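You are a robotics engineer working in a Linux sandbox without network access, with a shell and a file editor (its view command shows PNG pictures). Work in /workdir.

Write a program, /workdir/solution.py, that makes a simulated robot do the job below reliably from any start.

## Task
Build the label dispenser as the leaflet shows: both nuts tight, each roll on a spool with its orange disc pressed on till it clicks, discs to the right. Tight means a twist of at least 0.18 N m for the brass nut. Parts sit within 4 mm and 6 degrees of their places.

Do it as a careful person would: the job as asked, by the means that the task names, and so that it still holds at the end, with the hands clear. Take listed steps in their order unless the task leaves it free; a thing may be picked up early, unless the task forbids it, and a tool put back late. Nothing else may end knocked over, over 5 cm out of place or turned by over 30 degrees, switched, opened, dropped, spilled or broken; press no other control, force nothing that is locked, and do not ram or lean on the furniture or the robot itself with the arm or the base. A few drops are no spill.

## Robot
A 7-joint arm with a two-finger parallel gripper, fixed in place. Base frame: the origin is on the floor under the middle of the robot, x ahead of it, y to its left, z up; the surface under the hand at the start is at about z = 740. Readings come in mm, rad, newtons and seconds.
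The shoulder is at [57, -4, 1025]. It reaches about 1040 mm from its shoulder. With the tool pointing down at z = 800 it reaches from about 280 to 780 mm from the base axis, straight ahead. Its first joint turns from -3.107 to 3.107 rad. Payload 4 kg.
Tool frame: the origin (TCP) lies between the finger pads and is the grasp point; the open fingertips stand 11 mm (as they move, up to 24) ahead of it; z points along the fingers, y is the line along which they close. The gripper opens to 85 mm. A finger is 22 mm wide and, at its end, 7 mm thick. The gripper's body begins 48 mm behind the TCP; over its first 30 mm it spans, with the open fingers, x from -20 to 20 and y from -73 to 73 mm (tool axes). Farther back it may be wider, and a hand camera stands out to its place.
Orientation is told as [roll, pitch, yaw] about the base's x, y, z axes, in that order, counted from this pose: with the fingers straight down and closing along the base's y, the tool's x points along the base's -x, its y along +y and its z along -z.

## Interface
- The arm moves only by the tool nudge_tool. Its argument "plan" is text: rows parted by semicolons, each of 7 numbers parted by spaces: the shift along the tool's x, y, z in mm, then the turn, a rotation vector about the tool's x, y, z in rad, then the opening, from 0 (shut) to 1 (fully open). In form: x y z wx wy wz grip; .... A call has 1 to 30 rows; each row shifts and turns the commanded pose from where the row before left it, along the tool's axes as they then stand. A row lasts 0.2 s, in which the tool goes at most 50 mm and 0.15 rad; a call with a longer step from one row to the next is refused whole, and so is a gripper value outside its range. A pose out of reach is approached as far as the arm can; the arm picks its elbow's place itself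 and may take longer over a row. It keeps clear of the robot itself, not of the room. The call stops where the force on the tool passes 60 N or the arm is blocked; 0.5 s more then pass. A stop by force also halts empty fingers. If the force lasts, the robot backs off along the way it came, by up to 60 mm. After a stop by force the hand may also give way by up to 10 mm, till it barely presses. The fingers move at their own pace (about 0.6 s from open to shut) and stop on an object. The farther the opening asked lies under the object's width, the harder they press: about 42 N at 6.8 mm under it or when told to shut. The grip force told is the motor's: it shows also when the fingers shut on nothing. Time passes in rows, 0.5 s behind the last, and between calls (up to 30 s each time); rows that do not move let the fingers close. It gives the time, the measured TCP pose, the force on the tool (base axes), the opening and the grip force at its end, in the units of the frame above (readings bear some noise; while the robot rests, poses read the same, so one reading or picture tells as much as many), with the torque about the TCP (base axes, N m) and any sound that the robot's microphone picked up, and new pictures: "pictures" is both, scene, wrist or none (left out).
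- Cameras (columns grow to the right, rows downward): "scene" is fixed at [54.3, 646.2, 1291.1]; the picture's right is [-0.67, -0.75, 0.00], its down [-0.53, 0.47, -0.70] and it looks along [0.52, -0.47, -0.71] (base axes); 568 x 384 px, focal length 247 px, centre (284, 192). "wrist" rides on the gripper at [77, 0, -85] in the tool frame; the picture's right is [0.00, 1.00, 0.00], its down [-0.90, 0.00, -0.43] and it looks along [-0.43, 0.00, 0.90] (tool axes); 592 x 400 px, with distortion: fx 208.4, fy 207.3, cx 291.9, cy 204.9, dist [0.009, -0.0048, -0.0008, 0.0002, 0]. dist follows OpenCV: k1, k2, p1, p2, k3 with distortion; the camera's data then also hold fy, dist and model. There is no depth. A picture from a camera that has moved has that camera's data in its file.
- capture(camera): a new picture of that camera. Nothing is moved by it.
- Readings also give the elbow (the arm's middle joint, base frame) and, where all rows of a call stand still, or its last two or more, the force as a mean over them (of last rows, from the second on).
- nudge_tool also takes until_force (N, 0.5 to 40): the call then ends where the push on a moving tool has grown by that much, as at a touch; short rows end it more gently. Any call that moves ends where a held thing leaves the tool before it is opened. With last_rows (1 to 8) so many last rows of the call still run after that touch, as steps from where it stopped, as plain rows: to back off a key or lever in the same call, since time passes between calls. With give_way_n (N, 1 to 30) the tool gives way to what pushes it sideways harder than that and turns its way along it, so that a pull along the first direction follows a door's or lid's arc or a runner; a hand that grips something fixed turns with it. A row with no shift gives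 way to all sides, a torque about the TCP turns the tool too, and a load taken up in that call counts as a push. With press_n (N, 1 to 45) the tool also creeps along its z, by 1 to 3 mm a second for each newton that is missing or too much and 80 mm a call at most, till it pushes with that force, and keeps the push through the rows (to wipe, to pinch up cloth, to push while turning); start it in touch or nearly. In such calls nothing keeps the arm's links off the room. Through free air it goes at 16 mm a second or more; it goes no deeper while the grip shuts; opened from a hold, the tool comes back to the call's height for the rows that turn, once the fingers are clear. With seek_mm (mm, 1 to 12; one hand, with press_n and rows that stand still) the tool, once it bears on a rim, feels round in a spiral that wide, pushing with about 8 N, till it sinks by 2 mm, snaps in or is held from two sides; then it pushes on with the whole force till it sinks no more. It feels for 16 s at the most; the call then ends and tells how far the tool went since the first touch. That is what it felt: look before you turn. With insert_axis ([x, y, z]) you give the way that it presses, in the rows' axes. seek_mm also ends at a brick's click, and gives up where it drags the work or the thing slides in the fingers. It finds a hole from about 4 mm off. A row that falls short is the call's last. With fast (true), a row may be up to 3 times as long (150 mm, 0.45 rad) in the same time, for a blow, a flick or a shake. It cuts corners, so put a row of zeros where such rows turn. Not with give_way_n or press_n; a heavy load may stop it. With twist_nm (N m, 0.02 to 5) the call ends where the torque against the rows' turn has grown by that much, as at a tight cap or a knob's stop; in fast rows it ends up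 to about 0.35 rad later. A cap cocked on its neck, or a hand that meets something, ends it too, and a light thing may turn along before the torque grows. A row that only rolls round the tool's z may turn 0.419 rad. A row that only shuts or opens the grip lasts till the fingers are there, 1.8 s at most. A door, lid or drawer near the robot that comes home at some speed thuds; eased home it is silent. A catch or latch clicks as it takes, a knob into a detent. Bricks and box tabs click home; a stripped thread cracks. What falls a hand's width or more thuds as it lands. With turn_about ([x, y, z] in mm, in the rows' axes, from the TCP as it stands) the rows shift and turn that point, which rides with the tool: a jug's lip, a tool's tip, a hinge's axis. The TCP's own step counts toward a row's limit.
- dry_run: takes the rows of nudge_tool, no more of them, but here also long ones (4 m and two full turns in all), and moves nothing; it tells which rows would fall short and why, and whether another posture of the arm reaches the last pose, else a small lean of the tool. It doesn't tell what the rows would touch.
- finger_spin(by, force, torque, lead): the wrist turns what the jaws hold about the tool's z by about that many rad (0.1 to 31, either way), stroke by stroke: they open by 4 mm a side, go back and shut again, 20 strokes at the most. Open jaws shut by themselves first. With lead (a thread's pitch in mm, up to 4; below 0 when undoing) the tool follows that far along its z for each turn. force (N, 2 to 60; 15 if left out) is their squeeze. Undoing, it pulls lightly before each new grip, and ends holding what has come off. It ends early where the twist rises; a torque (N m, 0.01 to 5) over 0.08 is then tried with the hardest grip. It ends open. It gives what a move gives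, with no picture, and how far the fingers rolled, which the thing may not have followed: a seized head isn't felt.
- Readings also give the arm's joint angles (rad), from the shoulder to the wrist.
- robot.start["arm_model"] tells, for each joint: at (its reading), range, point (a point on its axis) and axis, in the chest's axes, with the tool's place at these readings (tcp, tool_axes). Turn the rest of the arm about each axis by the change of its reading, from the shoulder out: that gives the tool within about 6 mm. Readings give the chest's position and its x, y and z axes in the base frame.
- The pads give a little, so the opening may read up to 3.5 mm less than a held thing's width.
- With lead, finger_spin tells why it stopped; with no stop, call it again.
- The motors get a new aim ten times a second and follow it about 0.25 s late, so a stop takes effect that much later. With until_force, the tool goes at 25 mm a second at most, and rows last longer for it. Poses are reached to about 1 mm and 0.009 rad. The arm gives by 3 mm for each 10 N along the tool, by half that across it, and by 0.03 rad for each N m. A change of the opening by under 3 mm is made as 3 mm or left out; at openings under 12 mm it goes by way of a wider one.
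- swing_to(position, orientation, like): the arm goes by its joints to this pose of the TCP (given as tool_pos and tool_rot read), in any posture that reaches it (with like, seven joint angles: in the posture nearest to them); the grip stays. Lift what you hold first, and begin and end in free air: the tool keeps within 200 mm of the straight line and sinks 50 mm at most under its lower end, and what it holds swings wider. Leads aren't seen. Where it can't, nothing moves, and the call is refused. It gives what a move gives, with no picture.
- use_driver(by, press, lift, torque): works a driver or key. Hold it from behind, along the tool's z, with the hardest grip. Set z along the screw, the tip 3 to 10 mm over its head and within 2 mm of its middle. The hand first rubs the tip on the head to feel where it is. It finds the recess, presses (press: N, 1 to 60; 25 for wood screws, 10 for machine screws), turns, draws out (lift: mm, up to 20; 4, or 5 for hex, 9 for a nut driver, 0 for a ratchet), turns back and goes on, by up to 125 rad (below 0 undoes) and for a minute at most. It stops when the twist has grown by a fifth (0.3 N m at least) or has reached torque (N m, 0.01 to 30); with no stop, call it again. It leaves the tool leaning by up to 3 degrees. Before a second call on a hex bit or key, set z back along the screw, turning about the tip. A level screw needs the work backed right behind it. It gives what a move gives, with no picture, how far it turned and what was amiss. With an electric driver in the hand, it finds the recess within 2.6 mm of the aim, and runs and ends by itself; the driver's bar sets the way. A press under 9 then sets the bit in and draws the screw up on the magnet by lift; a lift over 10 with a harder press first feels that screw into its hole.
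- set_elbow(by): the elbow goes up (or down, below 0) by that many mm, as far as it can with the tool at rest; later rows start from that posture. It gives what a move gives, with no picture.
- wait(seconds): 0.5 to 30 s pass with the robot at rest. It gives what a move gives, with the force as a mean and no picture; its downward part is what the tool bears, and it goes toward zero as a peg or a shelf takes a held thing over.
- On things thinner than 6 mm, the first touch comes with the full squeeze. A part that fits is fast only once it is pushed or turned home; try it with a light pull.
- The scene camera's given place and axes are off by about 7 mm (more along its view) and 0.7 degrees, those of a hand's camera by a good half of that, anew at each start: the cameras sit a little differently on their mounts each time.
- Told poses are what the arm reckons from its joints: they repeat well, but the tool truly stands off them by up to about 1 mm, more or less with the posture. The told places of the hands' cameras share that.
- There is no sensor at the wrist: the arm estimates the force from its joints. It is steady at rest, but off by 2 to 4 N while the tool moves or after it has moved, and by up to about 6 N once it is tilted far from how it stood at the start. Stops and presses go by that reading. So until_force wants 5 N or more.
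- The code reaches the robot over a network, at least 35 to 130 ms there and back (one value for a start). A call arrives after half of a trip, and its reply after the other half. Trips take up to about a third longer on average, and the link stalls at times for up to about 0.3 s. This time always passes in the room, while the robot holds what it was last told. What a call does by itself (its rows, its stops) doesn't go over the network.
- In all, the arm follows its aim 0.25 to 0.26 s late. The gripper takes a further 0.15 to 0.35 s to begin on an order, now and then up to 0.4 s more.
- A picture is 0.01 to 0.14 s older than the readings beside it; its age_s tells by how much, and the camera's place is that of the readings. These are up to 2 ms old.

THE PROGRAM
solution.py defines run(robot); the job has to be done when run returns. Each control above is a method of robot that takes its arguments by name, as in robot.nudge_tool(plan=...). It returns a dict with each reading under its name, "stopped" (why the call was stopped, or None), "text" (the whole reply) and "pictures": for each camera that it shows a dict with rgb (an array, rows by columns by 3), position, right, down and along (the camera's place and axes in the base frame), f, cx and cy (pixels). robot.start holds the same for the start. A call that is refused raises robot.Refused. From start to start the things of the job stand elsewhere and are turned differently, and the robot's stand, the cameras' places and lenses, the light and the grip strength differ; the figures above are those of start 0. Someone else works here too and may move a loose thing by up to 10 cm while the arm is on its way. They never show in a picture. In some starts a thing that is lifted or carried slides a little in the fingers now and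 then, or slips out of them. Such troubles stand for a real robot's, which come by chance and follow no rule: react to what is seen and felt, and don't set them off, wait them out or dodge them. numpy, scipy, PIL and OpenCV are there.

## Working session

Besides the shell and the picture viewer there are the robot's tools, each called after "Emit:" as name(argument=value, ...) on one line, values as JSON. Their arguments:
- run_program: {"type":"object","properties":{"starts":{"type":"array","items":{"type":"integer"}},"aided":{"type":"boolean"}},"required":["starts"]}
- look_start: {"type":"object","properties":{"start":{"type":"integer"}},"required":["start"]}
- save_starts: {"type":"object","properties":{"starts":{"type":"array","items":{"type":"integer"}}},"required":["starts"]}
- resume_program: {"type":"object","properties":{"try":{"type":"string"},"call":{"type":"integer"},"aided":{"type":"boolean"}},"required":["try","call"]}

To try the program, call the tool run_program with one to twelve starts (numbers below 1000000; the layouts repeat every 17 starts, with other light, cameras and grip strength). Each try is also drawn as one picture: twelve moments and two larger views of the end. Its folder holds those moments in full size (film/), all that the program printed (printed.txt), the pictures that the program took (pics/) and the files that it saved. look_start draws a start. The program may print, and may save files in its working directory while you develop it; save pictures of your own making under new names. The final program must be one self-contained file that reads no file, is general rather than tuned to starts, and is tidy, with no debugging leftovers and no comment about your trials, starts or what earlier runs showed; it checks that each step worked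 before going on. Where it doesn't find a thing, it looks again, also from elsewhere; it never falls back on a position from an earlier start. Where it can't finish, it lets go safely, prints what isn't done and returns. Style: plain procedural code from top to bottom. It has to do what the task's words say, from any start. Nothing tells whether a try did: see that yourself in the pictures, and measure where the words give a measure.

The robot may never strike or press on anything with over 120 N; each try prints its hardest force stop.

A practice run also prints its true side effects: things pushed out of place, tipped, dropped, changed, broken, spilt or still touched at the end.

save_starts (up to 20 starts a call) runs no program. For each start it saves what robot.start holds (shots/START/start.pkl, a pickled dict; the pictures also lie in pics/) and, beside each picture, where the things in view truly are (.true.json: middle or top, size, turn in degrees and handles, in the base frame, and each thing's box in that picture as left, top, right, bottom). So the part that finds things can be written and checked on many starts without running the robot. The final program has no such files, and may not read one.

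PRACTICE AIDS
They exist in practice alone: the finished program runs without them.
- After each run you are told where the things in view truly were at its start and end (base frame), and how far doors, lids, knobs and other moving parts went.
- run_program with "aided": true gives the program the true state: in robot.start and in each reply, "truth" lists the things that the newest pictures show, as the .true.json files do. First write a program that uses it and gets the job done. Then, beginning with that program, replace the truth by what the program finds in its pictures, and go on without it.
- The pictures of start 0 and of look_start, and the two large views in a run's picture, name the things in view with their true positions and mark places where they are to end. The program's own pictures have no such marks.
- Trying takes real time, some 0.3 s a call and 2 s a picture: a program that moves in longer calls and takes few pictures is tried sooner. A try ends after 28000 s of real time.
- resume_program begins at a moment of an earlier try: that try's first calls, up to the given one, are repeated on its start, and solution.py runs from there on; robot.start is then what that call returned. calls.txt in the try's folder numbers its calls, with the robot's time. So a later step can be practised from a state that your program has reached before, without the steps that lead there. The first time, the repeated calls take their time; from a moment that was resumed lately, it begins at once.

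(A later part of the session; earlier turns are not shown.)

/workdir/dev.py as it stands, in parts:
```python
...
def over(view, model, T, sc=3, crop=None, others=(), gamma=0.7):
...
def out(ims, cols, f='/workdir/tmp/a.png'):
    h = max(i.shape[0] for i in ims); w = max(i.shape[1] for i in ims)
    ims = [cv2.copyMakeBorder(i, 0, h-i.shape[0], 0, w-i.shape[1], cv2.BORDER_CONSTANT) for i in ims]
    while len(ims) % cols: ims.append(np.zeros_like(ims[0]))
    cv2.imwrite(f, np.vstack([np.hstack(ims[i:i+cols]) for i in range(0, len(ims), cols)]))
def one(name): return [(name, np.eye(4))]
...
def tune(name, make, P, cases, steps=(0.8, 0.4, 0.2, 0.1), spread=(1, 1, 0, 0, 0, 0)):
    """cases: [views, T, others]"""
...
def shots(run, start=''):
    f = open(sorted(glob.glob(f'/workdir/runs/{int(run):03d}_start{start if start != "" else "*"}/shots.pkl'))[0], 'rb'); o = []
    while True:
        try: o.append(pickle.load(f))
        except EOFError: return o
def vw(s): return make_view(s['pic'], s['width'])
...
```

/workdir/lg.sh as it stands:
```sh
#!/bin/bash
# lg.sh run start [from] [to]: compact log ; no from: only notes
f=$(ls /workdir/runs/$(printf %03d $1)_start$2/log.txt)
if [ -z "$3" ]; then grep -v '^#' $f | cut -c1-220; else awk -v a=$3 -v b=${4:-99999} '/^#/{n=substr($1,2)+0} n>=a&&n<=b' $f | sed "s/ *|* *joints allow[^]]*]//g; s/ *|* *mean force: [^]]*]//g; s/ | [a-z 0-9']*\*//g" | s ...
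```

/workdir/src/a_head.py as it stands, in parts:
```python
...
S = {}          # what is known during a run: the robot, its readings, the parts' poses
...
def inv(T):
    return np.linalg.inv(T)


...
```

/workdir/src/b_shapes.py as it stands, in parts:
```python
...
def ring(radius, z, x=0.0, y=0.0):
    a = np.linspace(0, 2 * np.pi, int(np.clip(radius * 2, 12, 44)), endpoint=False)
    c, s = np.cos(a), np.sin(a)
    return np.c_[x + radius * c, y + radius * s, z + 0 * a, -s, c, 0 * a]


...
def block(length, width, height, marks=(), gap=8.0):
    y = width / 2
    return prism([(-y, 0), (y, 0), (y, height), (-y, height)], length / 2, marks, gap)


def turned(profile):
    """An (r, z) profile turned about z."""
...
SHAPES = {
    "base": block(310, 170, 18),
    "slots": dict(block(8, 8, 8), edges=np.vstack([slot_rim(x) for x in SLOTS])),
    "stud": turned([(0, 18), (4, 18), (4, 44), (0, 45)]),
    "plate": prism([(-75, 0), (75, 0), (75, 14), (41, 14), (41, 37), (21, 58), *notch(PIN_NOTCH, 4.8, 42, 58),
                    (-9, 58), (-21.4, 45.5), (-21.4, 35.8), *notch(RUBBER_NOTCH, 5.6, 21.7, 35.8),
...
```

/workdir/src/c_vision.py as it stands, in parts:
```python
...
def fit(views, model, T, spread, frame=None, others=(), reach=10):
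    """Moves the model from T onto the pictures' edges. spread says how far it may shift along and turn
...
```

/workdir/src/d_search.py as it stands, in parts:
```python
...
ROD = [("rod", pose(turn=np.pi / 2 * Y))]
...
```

Emit:
run_program(starts=[34,36,17,53], aided=true)

```text
start 34: the program ran to its end; ended at 109 s after 58 calls; force stops 0; side effects: ld bar is still touched; picture: runs/015_start34/film.png
truly, at the start (base frame, mm): dispenser base middle [469.0, 405.0, 763.0], turned -45.0 degrees; side plate middle [187.0, 609.0, 769.0], turned -41.0 degrees; side plate middle [239.0, 585.0, 769.0], turned -57.0 degrees; side plate middle [288.0, 559.0, 769.0], turned -45.0 degrees; side plate middle [312.0, 528.0, 769.0], turned -52.0 degrees; locking bar middle [371.0, 298.0, 746.0], turned -36.0 degrees; steel rod middle [339.0, 210.0, 757.0], turned 41.0 degrees; rubber rod middle [306.0, 181.0, 757.0], turned 41.0 degrees; spool middle [510.0, 150.0, 780.0], turned -48.0 degrees; red label roll middle [649.0, 35.0, 760.0], turned 129.0 degrees; spool middle [576.0, 210.0, 780.0], turned -48.0 degrees; yellow label roll middle [709.0, 153.0, 760.0], turned 80.0 degrees; spool middle [643.0, 270.0, 780.0], turned -48.0 degrees; blue label roll middle [540.0, 46.0, 760.0], turned 162.0 degrees; brass nut middle [38.0, 452.0, 747.0], turned 39.0 degrees; brass nut middle [204.0, 301.0, 747.0], turned -89.0 degrees
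truly, at the end (base frame, mm): dispenser base middle [469.0, 405.0, 763.0], turned -45.0 degrees; side plate middle [396.0, 478.0, 777.0], turned -45.0 degrees; side plate middle [542.0, 332.0, 777.0], turned -45.0 degrees; side plate middle [288.0, 559.0, 769.0], turned -45.0 degrees; side plate middle [312.0, 528.0, 769.0], turned -52.0 degrees; locking bar middle [345.0, 283.0, 746.0], turned -30.0 degrees; steel rod middle [339.0, 210.0, 757.0], turned 41.0 degrees; rubber rod middle [306.0, 181.0, 757.0], turned 41.0 degrees; spool middle [510.0, 150.0, 780.0], turned -48.0 degrees; red label roll middle [649.0, 35.0, 760.0], turned 129.0 degrees; spool middle [576.0, 210.0, 780.0], turned -48.0 degrees; yellow label roll middle [709.0, 153.0, 760.0], turned 80.0 degrees; spool middle [643.0, 270.0, 780.0], turned -48.0 degrees; blue label roll middle [540.0, 46.0, 760.0], turned 162.0 degrees; brass nut middle [38.0, 452.0, 747.0], turned 39.0 degrees; brass nut middle [204.0, 301.0, 747.0], turned -89.0 degrees

start 36: the program ran to its end; ended at 477 s after 250 calls; force stops 0; side effects: none; picture: runs/015_start36/film.png
truly, at the start (base frame, mm): dispenser base middle [570.0, 412.0, 763.0], turned -45.0 degrees; side plate middle [328.0, 686.0, 769.0], turned -35.0 degrees; side plate middle [349.0, 628.0, 769.0], turned -40.0 degrees; side plate middle [406.0, 601.0, 769.0], turned -42.0 degrees; side plate middle [442.0, 586.0, 769.0], turned -45.0 degrees; locking bar middle [473.0, 309.0, 746.0], turned -39.0 degrees; steel rod middle [395.0, 281.0, 757.0], turned 47.0 degrees; rubber rod middle [365.0, 248.0, 757.0], turned 47.0 degrees; spool middle [608.0, 160.0, 780.0], turned -45.0 degrees; red label roll middle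 [811.0, 95.0, 760.0], turned -53.0 degrees; spool middle [672.0, 223.0, 780.0], turned -45.0 degrees; yellow label roll middle [869.0, 269.0, 760.0], turned -58.0 degrees; spool middle [735.0, 287.0, 780.0], turned -45.0 degrees; blue label roll middle [685.0, -13.0, 760.0], turned -104.0 degrees; brass nut middle [198.0, 489.0, 747.0], turned -18.0 degrees; brass nut middle [204.0, 391.0, 747.0], turned 147.0 degrees
truly, at the end (base frame, mm): dispenser base middle [568.0, 412.0, 763.0], turned -45.0 degrees; side plate middle [495.0, 486.0, 777.0], turned -45.0 degrees; side plate middle [642.0, 339.0, 777.0], turned -45.0 degrees; side plate middle [406.0, 601.0, 769.0], turned -42.0 degrees; side plate middle [442.0, 586.0, 769.0], turned -45.0 degrees; locking bar middle [615.0, 457.0, 770.0], turned -45.0 degrees; steel rod middle [395.0, 281.0, 757.0], turned 47.0 degrees; rubber rod middle [365.0, 248.0, 757.0], turned 47.0 degrees; spool middle [608.0, 160.0, 780.0], turned -45.0 degrees; red label roll middle [811.0, 95.0, 760.0], turned -53.0 degrees; spool middle [672.0, 223.0, 780.0], turned -45.0 degrees; yellow label roll middle [869.0, 269.0, 760.0], turned -58.0 degrees; spool middle [735.0, 287.0, 780.0], turned -45.0 degrees; blue label roll middle [685.0, -13.0, 760.0], turned -104.0 degrees; brass nut middle [711.0, 360.0, 785.0], turned -133.0 degrees; brass nut middle [517.0, 554.0, 781.0], turned -101.0 degrees

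start 17: the program ran to its end; ended at 89 s after 45 calls; force stops 0; side effects: none; picture: runs/015_start17/film.png
truly, at the start (base frame, mm): dispenser base middle [469.0, 405.0, 763.0], turned -45.0 degrees; side plate middle [187.0, 609.0, 769.0], turned -41.0 degrees; side plate middle [239.0, 585.0, 769.0], turned -57.0 degrees; side plate middle [288.0, 559.0, 769.0], turned -45.0 degrees; side plate middle [312.0, 528.0, 769.0], turned -52.0 degrees; locking bar middle [371.0, 298.0, 746.0], turned -36.0 degrees; steel rod middle [339.0, 210.0, 757.0], turned 41.0 degrees; rubber rod middle [306.0, 181.0, 757.0], turned 41.0 degrees; spool middle [510.0, 150.0, 780.0], turned -48.0 degrees; red label roll middle [649.0, 35.0, 760.0], turned 129.0 degrees; spool middle [576.0, 210.0, 780.0], turned -48.0 degrees; yellow label roll middle [709.0, 153.0, 760.0], turned 80.0 degrees; spool middle [643.0, 270.0, 780.0], turned -48.0 degrees; blue label roll middle [540.0, 46.0, 760.0], turned 162.0 degrees; brass nut middle [38.0, 452.0, 747.0], turned 39.0 degrees; brass nut middle [204.0, 301.0, 747.0], turned -89.0 degrees
truly, at the end (base frame, mm): dispenser base middle [469.0, 405.0, 763.0], turned -45.0 degrees; side plate middle [187.0, 610.0, 769.0], turned -45.0 degrees; side plate middle [544.0, 333.0, 782.0], turned -45.0 degrees; side plate middle [288.0, 559.0, 769.0], turned -45.0 degrees; side plate middle [312.0, 528.0, 769.0], turned -52.0 degrees; locking bar middle [371.0, 298.0, 746.0], turned -36.0 degrees; steel rod middle [339.0, 210.0, 757.0], turned 41.0 degrees; rubber rod middle [306.0, 181.0, 757.0], turned 41.0 degrees; spool middle [510.0, 150.0, 780.0], turned -48.0 degrees; red label roll middle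 [649.0, 35.0, 760.0], turned 129.0 degrees; spool middle [576.0, 210.0, 780.0], turned -48.0 degrees; yellow label roll middle [709.0, 153.0, 760.0], turned 80.0 degrees; spool middle [643.0, 270.0, 780.0], turned -48.0 degrees; blue label roll middle [540.0, 46.0, 760.0], turned 162.0 degrees; brass nut middle [38.0, 452.0, 747.0], turned 39.0 degrees; brass nut middle [204.0, 301.0, 747.0], turned -89.0 degrees

start 53: the program ran to its end; ended at 338 s after 213 calls; force stops 0; side effects: ld spool0 is still touched; picture: runs/015_start53/film.png
truly, at the start (base frame, mm): dispenser base middle [570.0, 412.0, 763.0], turned -45.0 degrees; side plate middle [328.0, 686.0, 769.0], turned -35.0 degrees; side plate middle [349.0, 628.0, 769.0], turned -40.0 degrees; side plate middle [406.0, 601.0, 769.0], turned -42.0 degrees; side plate middle [442.0, 586.0, 769.0], turned -45.0 degrees; locking bar middle [473.0, 309.0, 746.0], turned -39.0 degrees; steel rod middle [395.0, 281.0, 757.0], turned 47.0 degrees; rubber rod middle [365.0, 248.0, 757.0], turned 47.0 degrees; spool middle [608.0, 160.0, 780.0], turned -45.0 degrees; red label roll middle [811.0, 95.0, 760.0], turned -53.0 degrees; spool middle [672.0, 223.0, 780.0], turned -45.0 degrees; yellow label roll middle [869.0, 269.0, 760.0], turned -58.0 degrees; spool middle [735.0, 287.0, 780.0], turned -45.0 degrees; blue label roll middle [685.0, -13.0, 760.0], turned -104.0 degrees; brass nut middle [198.0, 489.0, 747.0], turned -18.0 degrees; brass nut middle [204.0, 391.0, 747.0], turned 147.0 degrees
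truly, at the end (base frame, mm): dispenser base middle [570.0, 412.0, 763.0], turned -45.0 degrees; side plate middle [594.0, 387.0, 777.0], turned -46.0 degrees; side plate middle [643.0, 338.0, 777.0], turned -45.0 degrees; side plate middle [497.0, 485.0, 777.0], turned -45.0 degrees; side plate middle [546.0, 436.0, 777.0], turned -45.0 degrees; locking bar middle [473.0, 309.0, 746.0], turned -39.0 degrees; steel rod middle [526.0, 369.0, 775.0], turned 45.0 degrees; rubber rod middle [546.0, 386.0, 775.0], turned 45.0 degrees; spool middle [608.0, 159.0, 780.0], turned -45.0 degrees; red label roll middle [521.0, 465.0, 785.0], turned -18.0 degrees; spool middle [673.0, 224.0, 780.0], turned -44.0 degrees; yellow label roll middle [674.0, 224.0, 779.0], turned -79.0 degrees; spool middle [736.0, 287.0, 780.0], turned -45.0 degrees; blue label roll middle [685.0, -13.0, 760.0], turned -104.0 degrees; brass nut middle [198.0, 489.0, 747.0], turned -18.0 degrees; brass nut middle [204.0, 391.0, 747.0], turned 147.0 degrees
```

```bash
cd /workdir; sed -i 's/cut -c1-220; else/grep -v "^[a-z_ ]*: " | cut -c1-${W:-170}; else/' lg.sh;  W=250 ./lg.sh 15 17 26; echo;  W=250 ./lg.sh 15 34 51 | cut -c1-250
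```

```text
#26 job>bring>travel 16  t68 [543.7, 331.3, 885.7] F [1.2, 1.4, -0.8] M [-0.32, 0.05, 0.06] w 14.0 33.8 q [ 0.5  0.8 -0.2  1.2  0.2  1.2  0.1]  
#27 job>bring>travel>move 3  t70 [543.3, 332.6, 827.2] F [0.7, 0.7, -0.3] M [-0.08, 0.11, 0.12] w 14.0 34.0 q [ 0.5  0.9 -0.2  1.3  0.2  1.   0.1]  
#28 job>bring>look PIC 10
   in hand plate [ 0.11 -0.12 -0.  ] 0.0 0.69
   in hand plate [ 0.41 -0.05 -0.38] -0.1 0.71
follow base [-0.07  0.75  0.    0.04] 0.77
#29 job>bring>move 1  t70 [544.3, 333.1, 816.1] F [1.2, 1.4, -0.2] M [-0.25, 0.02, 0.16] w 14.0 33.6 q [ 0.5  0.9 -0.2  1.3  0.2  1.   0. ]  
#30 job>set_home>lower 9 {'until_force': 6} t73 [544.5, 332.9, 805.6] F [0.1, 0.5, 1.7] M [-0.13, -0.08, 0.11] w 14.0 33.5 q [ 0.5  0.9 -0.2  1.3  0.2  1.   0. ]  stopped in row 8: TOUCH's line, as far along as the tool got
seated 5.1
#31 job>set_home>lower 5 {'until_force': 12} t74 [544.7, 333.1, 805.6] F [2.3, 3.0, 0.0] M [-0.5, 0.28, -0.02] w 14.0 33.5 q [ 0.5  0.9 -0.2  1.3  0.2  1.   0. ]  stopped in row 5: TOUCH's line, as far along as the tool got
pushed 5.1
#32 job>let_go>set_fingers 1  t75 [544.7, 332.9, 805.1] F [1.7, 1.8, 0.4] M [-0.24, 0.13, 0.01] w 20.4 0.1 q [ 0.5  0.9 -0.2  1.3  0.2  1.   0. ]  
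#33 job>let_go>rise>move 2  t76 [544.8, 333.1, 840.8] F [0.5, 0.4, 0.1] M [-0.08, 0.01, 0.11] w 20.4 0.0 q [ 0.5  0.9 -0.2  1.2  0.2  1.1  0.1]  
#34 job>confirm>travel 4  t78 [530.4, 319.1, 865.9] F [2.1, 1.8, 1.2] M [-0.26, 0.26, 0.01] w 85.3 0.0 q [ 0.5  0.8 -0.2  1.3  0.2  1.1  0.1]  
#35 job>confirm>look PIC 11
confirm plate [0.24 4.75 4.48] [3.91 0.03 0.14] 0.64
take plate [188.91 608.57 740.   -41.42] cost 1.5 tilt 0
#36 job>take>travel 14  t81 [175.0, 592.9, 881.6] F [2.0, 0.8, -0.5] M [-0.11, 0.1, -0.07] w 85.3 0.0 q [ 1.3  0.9 -0.2  1.1  0.2  1.2 -0.6]  
#37 job>take>look PIC 12
again plate [-0.06 -0.06  0.   -0.13] 0.63
#38 job>take>move 2  t82 [189.7, 609.7, 846.4] F [2.0, 1.1, 0.9] M [-0.24, 0.12, 0.05] w 23.7 0.0 q [ 1.3  0.9 -0.2  1.   0.2  1.2 -0.6]  
#39 job>take>move 2  t83 [188.3, 608.2, 827.5] F [0.4, 2.5, 1.1] M [-0.42, -0.06, 0.08] w 23.7 0.0 q [ 1.3  0.9 -0.2  1.1  0.2  1.1 -0.6]  
#40 job>take>lower 8 {'until_force': 6} t85 [188.7, 607.7, 792.4] F [1.7, 1.4, 2.2] M [-0.27, 0.13, 0.08] w 23.7 0.1 q [ 1.3  1.  -0.2  1.1  0.2  1.1 -0.6]  
left -0.5 off 0.3
#41 job>take>set_fingers 1  t86 [187.8, 607.9, 792.7] F [0.7, 1.3, 1.3] M [-0.29, 0.16, 0.04] w 14.0 33.9 q [ 1.3  1.  -0.2  1.1  0.2  1.1 -0.6]  
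#42 job>take>look PIC 13
   in hand plate [-2.11  0.1  -0.  ] 0.0 0.79
   in hand plate [ 0.05 -0.01 -0.05] -0.0 0.78
#43 job>bring>travel 16  t88 [188.2, 607.3, 882.3] F [1.5, 0.5, 0.3] M [-0.01, 0.06, -0.02] w 0.0 27.7 q [ 1.3  0.9 -0.2  1.   0.2  1.2 -0.6]  stopped in row 5: the held thing left the tool; the commanded pose is now the measured one
FAILED ^^^^^^^^^^^^^^^^^^^^^^^^^
  File "solution.py", line 995, in bring
    travel(shifted(within_reach(aim @ twin @ inv(S["in hand"]), aim[:3, 3]), (gap + 12) * Z))
    ~~~~~~^^^^^^^^^^^^^^^^^^^^^^^^^^^^^^^^^^^^^^^^^^^^^^^^^^^^^^^^^^^^^^^^^^^^^^^^^^^^^^^^^^^
  File "solution.py", line 607, in travel
    raise Trouble("the arm was stopped on its way")
<run_path>.Trouble: the arm was stopped on its way

#44  wait {'seconds': 1} t89 [188.2, 607.3, 882.4] F [0.4, 0.1, 0.4] M [0.06, -0.02, 0.04] w 0.0 26.9 q [ 1.3  0.9 -0.2  1.   0.2  1.2 -0.6]  
#45 pic PIC 14
TRUTH [{'centre': [469.0, 405.0, 763.0], 'yaw': -45.0, 'tilt': 0}, {'centre': [187.0, 610.0, 769.0], 'yaw': -45.0, 'tilt': 0}, {'centre': [544.0, 333.0, 782.0], 'yaw': -45.0, 'tilt': 4}, {'centre': [288.0, 559.0, 769.0], 'yaw': -45.0, 'tilt': 0}, {'c
real 147 cpu 24

#51 job>confirm>look PIC 15
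confirm plate [-0.64 -0.65 -1.15] [-0.44 -0.09  0.  ] 0.72
take bar [370.48 297.22 740.   143.76] cost 4.2 tilt 20
#52 job>take>travel 14  t103 [319.2, 334.7, 888.5] F [-0.5, 1.6, 2.6] M [-0.03, 0.17, -0.1] w 84.7 0.1 q [ 1.5  0.5  0.5  1.8  0.1  0.9 -1.8]  
#53 job>take>look PIC 16
again bar [-0.05  0.98  0.    0.11] 0.94
#54 job>take>move 3  t105 [371.9, 296.4, 849.2] F [-2.6, 0.7, 1.6] M [-0.07, -0.17, 0.06] w 30.3 0.0 q [ 1.3  0.6  0.5  1.9  0.1  0.7 -1.7]  
#55 job>take>move 3  t106 [372.3, 295.6, 789.6] F [0.4, 1.6, 1.6] M [0.0, 0.18, 0.03] w 30.3 0.2 q [ 1.3  0.7  0.5  1.9  0.1  0.6 -1.7]  
#56 job>take>lower 6 {'until_force': 6} t108 [372.8, 296.7, 777.6] F [-1.7, 1.1, 3.4] M [-0.06, -0.01, 0.08] w 30.3 0.2 q [ 1.3  0.7  0.5  1.9  0.1  0.5 -1.7]  stopped in row 5: TOUCH's line, as far along as the tool got
left 9.7 off 9.7
FAILED r")[0], base, pose((0, STUD_Y, BAR_SEAT)), 23)
    ~~~~~~~~^^^^^^^^^^^^^^^^^^^^^^^^^^^^^^^^^^^^^^^^^^^^^^^^^^^^^^^^
  File "solution.py", line 1042, in fit_part
    take(part, anchor["T"] @ place)
    ~~~~^^^^^^^^^^^^^^^^^^^^^^^^^^^
  File "solution.py", line 955, in take
    raise Trouble(f"the fingers met something at the {part['kind']}")
<run_path>.Trouble: the fingers met something at the bar

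#57  wait {'seconds': 1} t109 [372.9, 296.8, 777.6] F [-1.4, 1.0, 2.8] M [-0.03, -0.03, 0.09] w 30.3 0.0 q [ 1.3  0.7  0.5  1.9  0.1  0.5 -1.7]  
#58 pic PIC 17
TRUTH [{'centre': [469.0, 405.0, 763.0], 'yaw': -45.0, 'tilt': 0}, {'centre': [396.0, 478.0, 777.0], 'yaw': -45.0, 'tilt': 0}, {'centre': [542.0, 332.0, 777.0], 'yaw': -45.0, 'tilt': 0}, {'centre': [288.0, 559.0, 769.0], 'yaw': -45.0, 'tilt': 0}, {'c
real 173 cpu 24
```

```bash
cd /workdir && ./lg.sh 15 53 | cut -c1-150
```

```text
mount [-0.77  2.26 -2.37] [-0.17  0.38 -0.56] [('base', 0), ('red roll', 0.86), ('yellow roll', 0.74), ('blue roll', 0.95), ('disc', 0.82), ('disc', 0
KEPT surveyed after call 16
spool [89.45  0.48  7.85] [ 0.02 -0.01  1.  ]
spool [-0.22  0.24  7.94] [-0.   -0.01  1.  ]
spool [-89.71   0.65   7.92] [-0.01 -0.02  1.  ]
take plate [348.24 628.27 740.   -40.27] cost 0.8 tilt 10
again plate [ 0.91 -0.31  0.    0.04] 0.67
left -0.6 off 0.3
   in hand plate [-0.63 -0.09  0.  ] -0.0 0.83
   in hand plate [-0.35  0.01  0.21] 0.3 0.82
   in hand plate [0.01 0.06 0.  ] -0.0 0.78
   in hand plate [-0.24  0.01  0.16] 0.3 0.79
follow base [-0.61  0.2   0.   -0.04] 0.66
seated -0.0
confirm plate [-0.58 -0.56 -0.93] [-0.42 -0.17  0.24] 0.71
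take plate [326.57 686.17 740.   -35.35] cost 1.9 tilt 10
again plate [ 0.95 -0.54  0.   -0.13] 0.64
left 0.6 off 0.2
   in hand plate [-0.56 -0.15 -0.  ] 0.0 0.82
   in hand plate [-0.09 -0.01  0.04] 0.1 0.82
   in hand plate [ 0.03 -0.02  0.  ] 0.0 0.83
   in hand plate [-0.11 -0.03 -0.09] 0.2 0.83
follow base [-0.02  0.34  0.    0.07] 0.67
seated 8.9
pushed 5.7
confirm plate [-0.25  2.58  4.2 ] [ 3.41 -0.21  0.24] 0.72
take plate [441.84 585.74 740.   -45.05] cost 3.1 tilt 0
again plate [ 0.85 -0.52  0.    0.02] 0.7
left 0.1 off 0.1
   in hand plate [-0.72 -0.16  0.  ] -0.0 0.74
   in hand plate [-0.13  0.04  0.26] 0.0 0.75
   in hand plate [ 0.07 -0.05  0.  ] 0.0 0.71
   in hand plate [ 0.   -0.03  0.19] -0.0 0.69
follow base [-0.2   0.23  0.    0.04] 0.73
seated 8.3
pushed -0.0
confirm plate [-0.13  0.17 -0.43] [-0.46 -0.34  0.28] 0.65
take plate [405.28 601.47 740.   -41.73] cost 0.5 tilt 0
again plate [ 0.42 -0.37  0.   -0.03] 0.64
left -0.0 off 0.3
   in hand plate [-0.48 -0.08  0.  ] 0.0 0.78
   in hand plate [-0.09  0.02  0.02] 0.1 0.77
   in hand plate [ 0.07 -0.03  0.  ] 0.0 0.72
   in hand plate [ 0.07 -0.04 -0.09] 0.1 0.7
follow base [ 0.09  0.14  0.   -0.  ] 0.68
seated 0.0
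confirm plate [ 0.06  0.5  -0.73] [-0.58 -0.27  0.33] 0.66
take rubber rod [364.77 247.47 757.   137.08] cost 3.5 tilt 14
again rubber rod [0.08 0.84 0.   0.24] 0.52
left 0.6 off 0.3
   in hand rubber rod [-1.09 -0.05 -0.  ] -0.0 0.55
   in hand rubber rod [-0.4   0.09  2.74] 1.2 0.54
   in hand rubber rod [-0.01  0.   -0.  ] 0.0 0.71
   in hand rubber rod [-0.57 -0.02  2.  ] 1.1 0.7
follow base [-0.55  0.58  0.    0.02] 0.61
seated 0.1
confirm rubber rod [0.54 3.04 0.44] [-0.32  0.69  0.1 ] 0.41
take steel rod [394.89 280.2  757.   137.17] cost 5.4 tilt 14
again steel rod [ 1.95 -2.44  0.   -0.4 ] 0.38
left -0.3 off 0.2
   in hand steel rod [ 0.64 -0.19 -0.  ] 0.0 0.33
   in hand steel rod [ 1.06 -0.06  5.14] -2.3 0.45
   in hand steel rod [-0.1   0.36  0.  ] -0.0 0.36
   in hand steel rod [-1.5   0.3   4.02] -2.0 0.6
SLID
follow base [-0.73  0.61  0.   -0.01] 0.66
seated 0.98
confirm steel rod [-2.46 -0.94 -1.32] [-0.51  0.17  0.09] 0.51
take red roll [810.77  95.13 740.     0.  ] cost 1.4 tilt 12
again red roll [-0.24  0.06  0.    0.  ] 0.78
left 0.6 off 0.2
   in hand red roll [-0.2  -0.19  0.  ] 0.0 0.61
   in hand red roll [ 0.65  0.03 -1.11] -0.1 0.79
   in hand red roll [-0.53 -0.05 -0.  ] -0.0 0.68
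   in hand red roll [ 1.21  0.04 -1.5 ] -0.6 0.82
SLID
follow holder [-0.38  0.44  0.    0.08] 0.72
seated 0.79
confirm red roll [0.49 1.08 2.01] [-0.06  0.36 -1.14] 0.9
take disc [513.85 111.43 740.     0.  ] cost 2.1 tilt 0
again disc [0.46 1.56 0.   0.  ] 0.74
left -0.6 off 0.3
   in hand disc [0.09 0.06 0.  ] 0.0 0.55
   in hand disc [-0.35 -0.23 -1.39] 3.8 0.62
   in hand disc [-0.3  -0.14  0.  ] -0.0 0.6
   in hand disc [-0.21 -0.21 -0.34] 0.9 0.6
follow holder [-0.04  0.56  0.    0.09] 0.68
disc 2.9001185931882674
TRUTH [{'centre': [609.0, 160.0, 780.0], 'yaw': -45.0, 'tilt': 0}, {'centre': [672.0, 223.0, 780.0], 'yaw': -45.0, 'tilt': 0}, {'centre': [735.0, 287.
disc 2.9001185931882674
joints allow a turn about the tool's z of: [3.665, -3.665]
stopped in row 11: the force on the tool changed by as much as was asked; the commanded pose now lies on the row's line, as far along as the tool got
disc 3.100118593188199
joints allow a turn about the tool's z of: [3.665, -3.665]
stopped in row 9: the force on the tool changed by as much as was asked; the commanded pose now lies on the row's line, as far along as the tool got
confirm disc [0.38 0.16 2.93] [ 1.63 -0.22  0.45] 0.8
take unit [608.48 159.99 747.     0.  ] cost 6.6 tilt 58
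again unit [ 2.42 -2.12  0.    0.  ] 0.52
left -0.7 off 0.3
   in hand unit [-1.14  0.49  0.  ] 0.0 0.39
   in hand unit [0.11 0.08 1.45] 3.3 0.59
   in hand unit [-0.23 -0.75  0.  ] 0.0 0.33
   in hand unit [-2.62 -0.8   2.42] 1.1 0.55
SLID
follow base [-0.63  1.11  0.   -0.05] 0.62
seated -4.67
confirm unit [ 6.88 -1.47 -0.49] [-0.01 -0.97  1.55] 0.49
take yellow roll [868.93 269.7  740.     0.  ] cost 2.9 tilt 32
again yellow roll [ 0.58 -0.89  0.    0.  ] 0.64
left 0.4 off 0.3
   in hand yellow roll [-0.42 -0.5  -0.  ] 0.0 0.43
   in hand yellow roll [ 0.49  0.19 -1.25] -1.1 0.71
   in hand yellow roll [-0.12  0.44  0.  ] 0.0 0.65
   in hand yellow roll [ 0.79  0.3  -1.35] -0.0 0.82
SLID
follow holder [-0.61  0.13  0.   -0.14] 0.71
seated 0.82
confirm yellow roll [-1.91  0.65  2.12] [0.92 0.54 0.16] 0.67
take disc [320.29 473.76 740.     0.  ] cost 2.1 tilt 0
again disc [-0.08  0.26  0.    0.  ] 0.55
left 0.8 off 1.4
   in hand disc [-0.1 -0.2  0. ] 0.0 0.62
   in hand disc [ 0.39 -0.01 -0.88] 1.5 0.67
   in hand disc [ 0.29 -0.37  0.  ] -0.0 0.59
   in hand disc [-2.33 -0.21  1.69] 1.3 0.58
follow holder [-0.25  0.07  0.    0.08] 0.65
disc 3.000600543697942
TRUTH [{'centre': [608.0, 159.0, 780.0], 'yaw': -45.0, 'tilt': 0}, {'centre': [673.0, 224.0, 780.0], 'yaw': -45.0, 'tilt': 0}, {'centre': [735.0, 287.
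disc 2.500600543697942
joints allow a turn about the tool's z of: [3.491, -3.316]
stopped in row 12: the force on the tool changed by as much as was asked; the commanded pose now lies on the row's line, as far along as the tool got
disc 2.600600543697965
joints allow a turn about the tool's z of: [3.491, -3.316]
stopped in row 10: the force on the tool changed by as much as was asked; the commanded pose now lies on the row's line, as far along as the tool got
confirm disc [2.04 0.46 3.62] [ 0.01 -1.67 -0.67] 0.86
take unit [672.01 223.22 747.     0.  ] cost 9.5 tilt 58
again unit [0.9  1.33 0.   0.  ] 0.46
left 12.4 off 12.5
FAILED , PIN_NOTCH, 54), np.pi / 2 * Y), 16)
    ~~~~~~~~^^^^^^^^^^^^^^^^^^^^^^^^^^^^^^^^^^^^^^^^^^^^^^^^^^^^^^^^^^^^^^^^
  File "solution.py", line 1042, in fit_part
    take(part, anchor["T"] @ place)
    ~~~~^^^^^^^^^^^^^^^^^^^^^^^^^^^
  File "solution.py", line 955, in take
    raise Trouble(f"the fingers met something at the {part['kind']}")
<run_path>.Trouble: the fingers met something at the unit

TRUTH [{'centre': [570.0, 412.0, 763.0], 'yaw': -45.0, 'tilt': 0}, {'centre': [594.0, 387.0, 777.0], 'yaw': -46.0, 'tilt': 0}, {'centre': [643.0, 338.
real 544 cpu 31
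```

```bash
cd /workdir && W=210 ./lg.sh 15 36 78 | sed 's/job>//; s/spin_nut>//; s/ q \[[^]]*\]//; s/{.fast.: /{/; s/.twist_nm.: //; s/.centre.: //g' | awk 'NR<28 || /TRUTH|STOP|tilt|left|seated|sought|pushed|stopped|torque_curve|REFUS/' | cut -c1-150 | head -120
```

```text
#78 start_nut>bring>move 1  t138 [517.8, 552.7, 818.5] F [0.7, 0.1, -0.3] M [0.23, 0.04, 0.12] w 29.2 30.8  
#79 start_nut>bring>move 1  t139 [518.4, 552.8, 816.2] F [0.9, -0.1, 0.2] M [0.09, 0.15, 0.14] w 29.2 30.3  
#80 start_nut>set_home>lower 7 {'until_force': 6} t141 [517.9, 551.9, 807.8] F [0.1, -0.7, 2.2] M [-0.14, -0.14, 0.14] w 29.2 31.3  stopped in row 7: 
seated -0.16
#81 start_nut>let_go>set_fingers 1  t142 [517.9, 551.9, 807.8] F [0.1, -0.5, 1.9] M [-0.11, -0.11, 0.16] w 40.4 0.0  
#82 start_nut>let_go>rise>move 2  t143 [517.7, 552.0, 842.8] F [0.8, 0.9, -0.5] M [0.04, 0.23, 0.05] w 40.4 0.1  
tilt 10.0
#83 travel 9  t145 [519.1, 551.4, 858.9] F [-1.0, 0.3, 0.2] M [0.03, -0.18, 0.04] w 40.4 0.0  
#84 travel>move 2  t146 [519.9, 551.3, 828.0] F [-3.0, 0.5, 0.4] M [-0.22, -0.34, -0.02] w 40.4 0.1  
#85 move 1  t147 [519.4, 551.1, 823.1] F [-2.8, 0.3, -0.6] M [-0.23, -0.43, -0.04] w 40.4 0.1  
#86 lower 7 {'until_force': 6} t149 [519.1, 551.4, 808.0] F [-0.4, -0.2, 1.2] M [0.02, 0.09, -0.02] w 40.4 0.0  
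left -0.2805468707717864
#87 drive 7 {True, 0.45} t152 [517.0, 553.5, 808.7] F [1.7, -2.5, 0.0] M [0.35, 0.09, 0.16] w 30.0 27.0  
#88 drive 6 {True} t155 [518.8, 551.4, 807.4] F [-2.5, -0.1, 1.0] M [0.07, -0.46, 0.02] w 39.2 0.1  
#89 drive 7 {True, 0.45} t158 [516.6, 553.6, 807.3] F [3.7, -2.3, 0.3] M [0.28, 0.27, -0.04] w 29.6 27.0  
#90 drive 6 {True} t161 [517.9, 551.7, 809.2] F [0.3, -0.7, 0.6] M [0.14, -0.1, -0.04] w 38.8 0.1  
#91 drive 7 {True, 0.45} t163 [516.1, 553.3, 806.9] F [0.9, -1.5, -0.1] M [0.3, 0.28, 0.09] w 29.2 26.7  
#92 drive 6 {True} t166 [519.8, 550.3, 808.6] F [-2.7, 0.3, -0.1] M [0.16, -0.04, 0.03] w 39.2 0.0  
#93 drive 7 {True, 0.45} t168 [516.1, 553.4, 807.0] F [0.7, -3.8, -0.5] M [0.4, 0.14, 0.26] w 29.2 25.2  
#94 drive 6 {True} t171 [518.7, 551.0, 807.6] F [-0.6, -1.1, -0.6] M [0.22, -0.04, 0.07] w 39.6 0.0  
#95 drive 7 {True, 0.45} t174 [516.4, 553.7, 806.9] F [2.0, -2.6, -1.2] M [0.32, 0.15, 0.06] w 29.6 25.0  
#96 drive 6 {True} t176 [518.8, 551.4, 808.2] F [-2.1, 0.3, -1.4] M [0.09, -0.22, -0.09] w 38.8 0.1  
#97 drive 7 {True, 0.45} t179 [516.0, 553.7, 805.6] F [1.6, -2.1, 1.1] M [0.19, -0.04, 0.1] w 29.6 28.3  
#98 drive 6 {True} t181 [519.5, 550.3, 806.5] F [-1.9, 0.6, -0.3] M [-0.06, -0.18, -0.04] w 38.8 0.0  
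#99 pic PIC 23
TRUTH [{[198.0, 489.0, 747.0], 'yaw': -18.0, 'tilt': 0}, {[519.0, 554.0, 787.0], 'yaw': 17.0, 'tilt': 0}]
#100 drive 7 {True, 0.45} t184 [516.6, 553.3, 806.3] F [1.4, -2.8, -0.9] M [0.53, 0.08, 0.03] w 30.0 28.4  
TRUTH [{[198.0, 489.0, 747.0], 'yaw': -18.0, 'tilt': 0}, {[519.0, 554.0, 785.0], 'yaw': -139.0, 'tilt': 0}]
TRUTH [{[198.0, 489.0, 747.0], 'yaw': -18.0, 'tilt': 0}, {[518.0, 554.0, 784.0], 'yaw': 66.0, 'tilt': 0}]
TRUTH [{[198.0, 489.0, 747.0], 'yaw': -18.0, 'tilt': 0}, {[518.0, 554.0, 783.0], 'yaw': 162.0, 'tilt': 0}]
take nut [198.63 488.05 740.     0.  ] cost 1.9 tilt 14
left -0.5 off 0.2
#146 start_nut>set_home>lower 7 {'until_force': 6} t280 [705.6, 357.1, 808.7] F [-0.4, 0.4, 0.6] M [0.12, -0.11, 0.09] w 30.0 30.8  stopped in row 7: 
seated 0.45
tilt 10.0
left -0.2805468707717864
TRUTH [{[711.0, 360.0, 787.0], 'yaw': 89.0, 'tilt': 0}, {[518.0, 554.0, 783.0], 'yaw': 162.0, 'tilt': 0}]
TRUTH [{[711.0, 360.0, 785.0], 'yaw': -69.0, 'tilt': 0}, {[518.0, 554.0, 783.0], 'yaw': 162.0, 'tilt': 0}]
#179 drive 7 {True, 0.45} t363 [708.6, 357.7, 804.9] F [-0.3, -0.4, 0.4] M [0.18, 0.01, 0.02] w 29.6 28.1  stopped in row 5: the torque gr
STOP 12
TRUTH [{[711.0, 360.0, 785.0], 'yaw': -107.0, 'tilt': 0}, {[518.0, 554.0, 783.0], 'yaw': 162.0, 'tilt': 0}]
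TRUTH [{[615.0, 457.0, 768.0], 'yaw': -45.0, 'tilt': 0}]
tilt 10.0
left 0.6194531292281908
TRUTH [{[711.0, 360.0, 785.0], 'yaw': -107.0, 'tilt': 0}, {[518.0, 554.0, 781.0], 'yaw': 41.0, 'tilt': 0}]
TRUTH [{[711.0, 360.0, 785.0], 'yaw': -119.0, 'tilt': 0}, {[517.0, 554.0, 781.0], 'yaw': -71.0, 'tilt': 1}]
TRUTH [{[711.0, 360.0, 785.0], 'yaw': -133.0, 'tilt': 0}, {[517.0, 554.0, 781.0], 'yaw': -101.0, 'tilt': 1}]
TRUTH [{[615.0, 457.0, 770.0], 'yaw': -45.0, 'tilt': 1}]
#219 torque_curve>set_fingers 1  t451 [516.6, 551.4, 801.6] F [-4.0, -0.2, 0.7] M [-0.1, 0.26, -0.01] w 29.6 27.3  
#220 torque_curve 1  t452 [516.4, 551.0, 801.5] F [-5.3, -1.1, 1.2] M [-0.1, -0.1, 0.24] w 29.2 26.6  
#221 torque_curve 1  t453 [516.1, 552.0, 801.4] F [-4.8, -0.7, 2.5] M [0.12, -0.08, 0.38] w 29.2 26.6  
#222 torque_curve 1  t453 [516.0, 552.3, 801.2] F [-2.9, -0.6, 0.6] M [0.17, 0.12, 0.44] w 29.6 27.9  
#223 torque_curve 1  t454 [516.5, 552.9, 801.2] F [-3.1, 0.3, 0.2] M [0.05, 0.01, 0.35] w 30.0 28.4  
#224 torque_curve 1  t455 [516.6, 553.4, 801.1] F [-2.3, 1.5, -0.4] M [-0.01, -0.14, 0.14] w 30.0 28.3  
#225 torque_curve 1  t456 [516.6, 553.2, 801.1] F [-3.7, 0.4, 0.0] M [0.02, -0.06, 0.05] w 29.6 27.8  
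#226 torque_curve 1  t457 [517.0, 553.7, 801.2] F [-2.3, 1.6, -0.2] M [0.17, 0.0, 0.1] w 29.2 27.3  
#227 torque_curve 1  t457 [516.3, 552.9, 801.2] F [-4.5, -0.6, 0.0] M [0.17, -0.14, 0.29] w 29.2 26.3  
#228 torque_curve 1  t458 [516.7, 553.4, 801.2] F [-5.0, -0.3, 0.7] M [0.13, -0.42, 0.26] w 29.6 27.9  
#229 torque_curve 1  t459 [517.4, 553.8, 801.1] F [-3.8, 1.4, -0.1] M [0.21, -0.41, 0.31] w 30.0 28.1  
#230 torque_curve 1  t460 [517.8, 554.0, 801.1] F [-3.7, 0.8, 0.0] M [0.09, -0.27, 0.26] w 30.0 28.8  
#231 torque_curve 1  t460 [518.1, 553.9, 801.0] F [-2.8, 1.2, -0.4] M [0.1, -0.18, 0.07] w 30.0 28.0  
#232 torque_curve>set_fingers 1  t462 [518.2, 553.5, 800.8] F [-0.2, -0.4, -0.6] M [-0.02, -0.19, -0.04] w 39.2 0.2  
TRUTH [{[711.0, 360.0, 785.0], 'yaw': -133.0, 'tilt': 0}, {[517.0, 554.0, 781.0], 'yaw': -101.0, 'tilt': 1}]
#235 torque_curve>set_fingers 1  t466 [516.3, 550.8, 802.5] F [-4.2, -1.6, 1.0] M [0.11, 0.04, 0.1] w 29.6 26.7  
#236 torque_curve 1  t466 [516.2, 551.7, 802.4] F [-3.4, -1.0, 0.4] M [-0.01, -0.24, 0.36] w 29.2 25.3  
#237 torque_curve 1  t467 [516.3, 551.9, 802.3] F [-4.0, -0.8, 1.0] M [0.15, -0.07, 0.53] w 29.2 26.1  
#238 torque_curve 1  t468 [516.4, 552.5, 802.1] F [-3.6, 0.4, 0.2] M [0.13, -0.12, 0.33] w 29.6 27.2  
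#239 torque_curve 1  t469 [516.5, 552.8, 802.0] F [-3.4, 2.3, 0.0] M [0.0, -0.29, 0.37] w 30.0 27.6  
#240 torque_curve 1  t470 [516.6, 553.0, 802.0] F [-3.7, 1.2, 0.2] M [0.15, -0.22, 0.15] w 30.0 28.2  
#241 torque_curve 1  t470 [516.4, 553.0, 802.1] F [-5.6, -0.2, 0.2] M [0.13, -0.07, 0.14] w 29.6 27.5  
#242 torque_curve 1  t471 [516.6, 553.3, 802.1] F [-5.0, 1.0, 0.1] M [-0.03, -0.26, -0.07] w 29.2 26.3  
#243 torque_curve 1  t472 [516.2, 552.8, 802.2] F [-5.5, 1.2, -0.8] M [0.11, -0.38, 0.17] w 28.8 25.3  
#244 torque_curve 1  t473 [517.1, 553.9, 802.0] F [-4.6, 0.9, -1.5] M [0.11, -0.3, 0.39] w 29.6 26.6  
#245 torque_curve 1  t474 [517.2, 553.9, 802.0] F [-4.8, 0.0, -1.2] M [0.3, -0.37, 0.19] w 30.0 27.4  
#246 torque_curve 1  t474 [517.4, 553.9, 801.9] F [-3.2, 0.9, -1.4] M [0.11, -0.07, 0.38] w 30.0 28.0  
#247 torque_curve 1  t475 [517.6, 554.0, 801.9] F [-2.5, 0.8, -1.7] M [0.1, -0.26, 0.15] w 30.0 27.7  
#248 torque_curve>set_fingers 1  t476 [518.1, 553.6, 802.0] F [-1.2, 0.1, -1.8] M [0.03, -0.23, -0.04] w 38.8 0.1  
TRUTH [{[711.0, 360.0, 785.0], 'yaw': -133.0, 'tilt': 0}, {[517.0, 554.0, 781.0], 'yaw': -101.0, 'tilt': 1}]
```

```bash
cd /workdir && cat > t13.py <<'E'
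from dev import *
full=SHAPES['plate']['edges'].copy()
for run,st in ((14,17),(15,17),(15,53),(15,34),(14,19)):
    sh=shots(run,st)
    for i,s in enumerate(sh[:-1]):
        if 'take' in s['name'] and not s['state']['held'] and sh[i+1]['state']['held'] and sh[i+1]['state']['held']['kind']=='plate':
            S.update(sh[i+1]['state']); T=S['held']['T']; a,b=vw(s),vw(sh[i+1])
            row=[(a['tool'][:3,3]-s['state']['tool'][:3,3]), s['pic'].get('age_s')]
            for part in (lambda y:y>-99, lambda y:y>70, lambda y:(y>15)&(y<45), lambda y:y<-15):
                SHAPES['plate']['edges']=full[part(full[:,1])]
                row.append(np.array([(inv(T)@fit([v],one('plate'),T,(2,2,0,0,0,0),reach=4)[0])[1,3] for v in (a,b)]))
            print(run,st,*row)
E
python t13.py
```

```text
14 17 [ 0.85  0.24 -0.33] 0.053 [-0.   -0.57] [-1.1  -0.98] [-0.57 -0.93] [ 0.   -0.14]
14 17 [ 1.09  0.22 -0.09] 0.043 [-0.01 -0.19] [-0.73 -0.74] [-0.2  -0.49] [0.14 0.17]
14 17 [ 0.81  0.28 -0.41] 0.021 [ 0.   -0.24] [-0.61 -0.7 ] [-0.13 -0.45] [0.19 0.14]
14 17 [ 1.05  0.47 -0.03] 0.023 [-0.02 -0.45] [-0.62 -0.76] [-0.17 -0.49] [0.24 0.25]
15 17 [ 0.81  0.66 -0.22] 0.034 [-0.  -0.3] [-0.53 -0.44] [-0.22 -0.42] [0.24 0.02]
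15 17 [ 0.85  0.19 -0.45] 0.044 [-0.02 -1.13] [-0.59 -1.27] [ 0.21 -1.23] [ 0.04 -0.91]
15 53 [0.   0.24 0.32] 0.112 [ 0.   -0.17] [-0.65 -0.42] [-0.15 -0.01] [ 0.17 -0.13]
15 53 [ 0.15 -0.06 -0.18] 0.118 [ 0.01 -0.28] [-0.7  -0.66] [-0.   -0.27] [ 0.16 -0.17]
15 53 [0.82 0.35 0.69] 0.132 [ 0.01 -0.4 ] [ 0.02 -0.4 ] [ 0.24 -0.62] [-0.27 -0.26]
15 53 [-0.19  0.27 -0.22] 0.133 [-0.01  0.14] [-0.48  0.07] [0.03 0.15] [0.04 0.17]
15 34 [-0.68  0.05 -0.26] 0.105 [ 0.02 -0.53] [-0.73 -0.56] [-0.38 -0.65] [ 0.1  -0.43]
15 34 [-0.68  0.35  0.49] 0.134 [0.   0.08] [-0.42  0.03] [-0.06  0.04] [0.13 0.25]
14 19 [ 0.56 -0.36  0.1 ] 0.1 [ 0.   -0.36] [-0.15 -0.42] [ 0.01 -0.31] [ 0.03 -0.32]
14 19 [0.57 0.01 0.2 ] 0.114 [-0.   -0.78] [-0.32 -0.96] [-0.13 -0.83] [ 0.05 -0.66]
```

```bash
cd /workdir && grep -h 'set_fingers' runs/015_start53/log.txt runs/015_start36/log.txt | grep take | sed 's/.* w //' | cut -c1-10 | tr '\n' ';'; cat > t14.py <<'E'
from dev import *
import sys
def cases(kind):
    o=[]
    for run,st in ((14,17),(15,53),(15,36)):
        sh=shots(run,st)
        for i,s in enumerate(sh[:-1]):
            n=sh[i+1]
            if 'take' in s['name'] and not s['state']['held'] and n['state']['held'] and kind in n['state']['held']['kind']:
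                S.update(n['state']); vs=[vw(s),vw(n)]
                for v in vs: v['told']=v['told']@S['mount']
                T=S['held']['T']
                if kind=='rod': T=T@ROD[0][1]
                o.append([vs,T,()])
    S['mount']=np.eye(4)
    return o
tune('roll',lambda r,R,h,z:turned([(r,z),(R,z),(R,h),(r,h)]),dict(r=12.8,R=25.8,h=40,z=0),cases('roll'),steps=(.4,.2,.1))
tune('disc',lambda r,R,h,z:turned([(r,0),(12,0),(12,z),(R,z),(R,h),(r,h)]),dict(r=4.1,R=29,h=16,z=12),cases('disc'),steps=(.4,.2,.1))
tune('nut',lambda r,R,h,z,b:turned([(r,0),(b,0),(b,z),(R,z),(R,h),(r,h)]),dict(r=3.8,R=14,h=15,z=4,b=9),cases('nut'),steps=(.4,.2,.1))
tune('bar',lambda L,w,h,r,x:block(L,w,h,[ring(r,h,k*x) for k in (-1,1)]),dict(L=304,w=20,h=12,r=4.8,x=137),cases('bar'),steps=(.4,.2,.1),spread=(1,1,0,0,0,.005))
ims=[]
for k in ('roll','disc','nut'):
    for vs,T,_ in cases(k)[:2]:
        T,q=fit(vs,one(k),T,(1,1,0,0,0,0),reach=4)
        ims+=[over(v,one(k),T,3 if k!='nut' else 5,300) for v in vs]
out(ims,4)
E
python t14.py
```

```text
13.9 42.8 ;13.9 43.1 ;13.9 43.2 ;13.9 43.2 ;10.0 42.8 ;10.0 43.0 ;52.0 42.6 ;57.6 42.2 ;51.7 42.7 ;51.7 42.7 ;56.8 42.4 ;14.0 31.1 ;14.0 30.3 ;20.0 30.4 ;29.2 30.6 ;30.0 30.9 ;roll 0.55 {'r': 13.1, 'R': 26.0, 'h': 40.1, 'z': 1.5} [array([810.5 ,  95.32, 740.  ,   0.  ]), array([869.02, 269.02, 740.  ,   0.  ])]
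disc 0.508 {'r': 4.1, 'R': 28.3, 'h': 16.7, 'z': 12.3} [array([514.65, 112.98, 740.  ,   0.  ]), array([319.97, 474.95, 740.  ,   0.  ])]
nut 0.458 {'r': 4.0, 'R': 13.5, 'h': 14.7, 'z': 3.8, 'b': 9} [array([204.57, 301.46, 740.  ,   0.  ]), array([ 39.5 , 452.09, 740.  ,   0.  ]), array([204.39, 390.54, 740.  ,   0.  ]), array([198.96, 488.43, 740.  ,   0.  ])]
bar 0.738 {'L': 303.0, 'w': 19.5, 'h': 11.5, 'r': 5.0, 'x': 137} [array([372.03, 297.95, 740.  , 143.74]), array([472.88, 308.72, 740.  , 140.52])]
```

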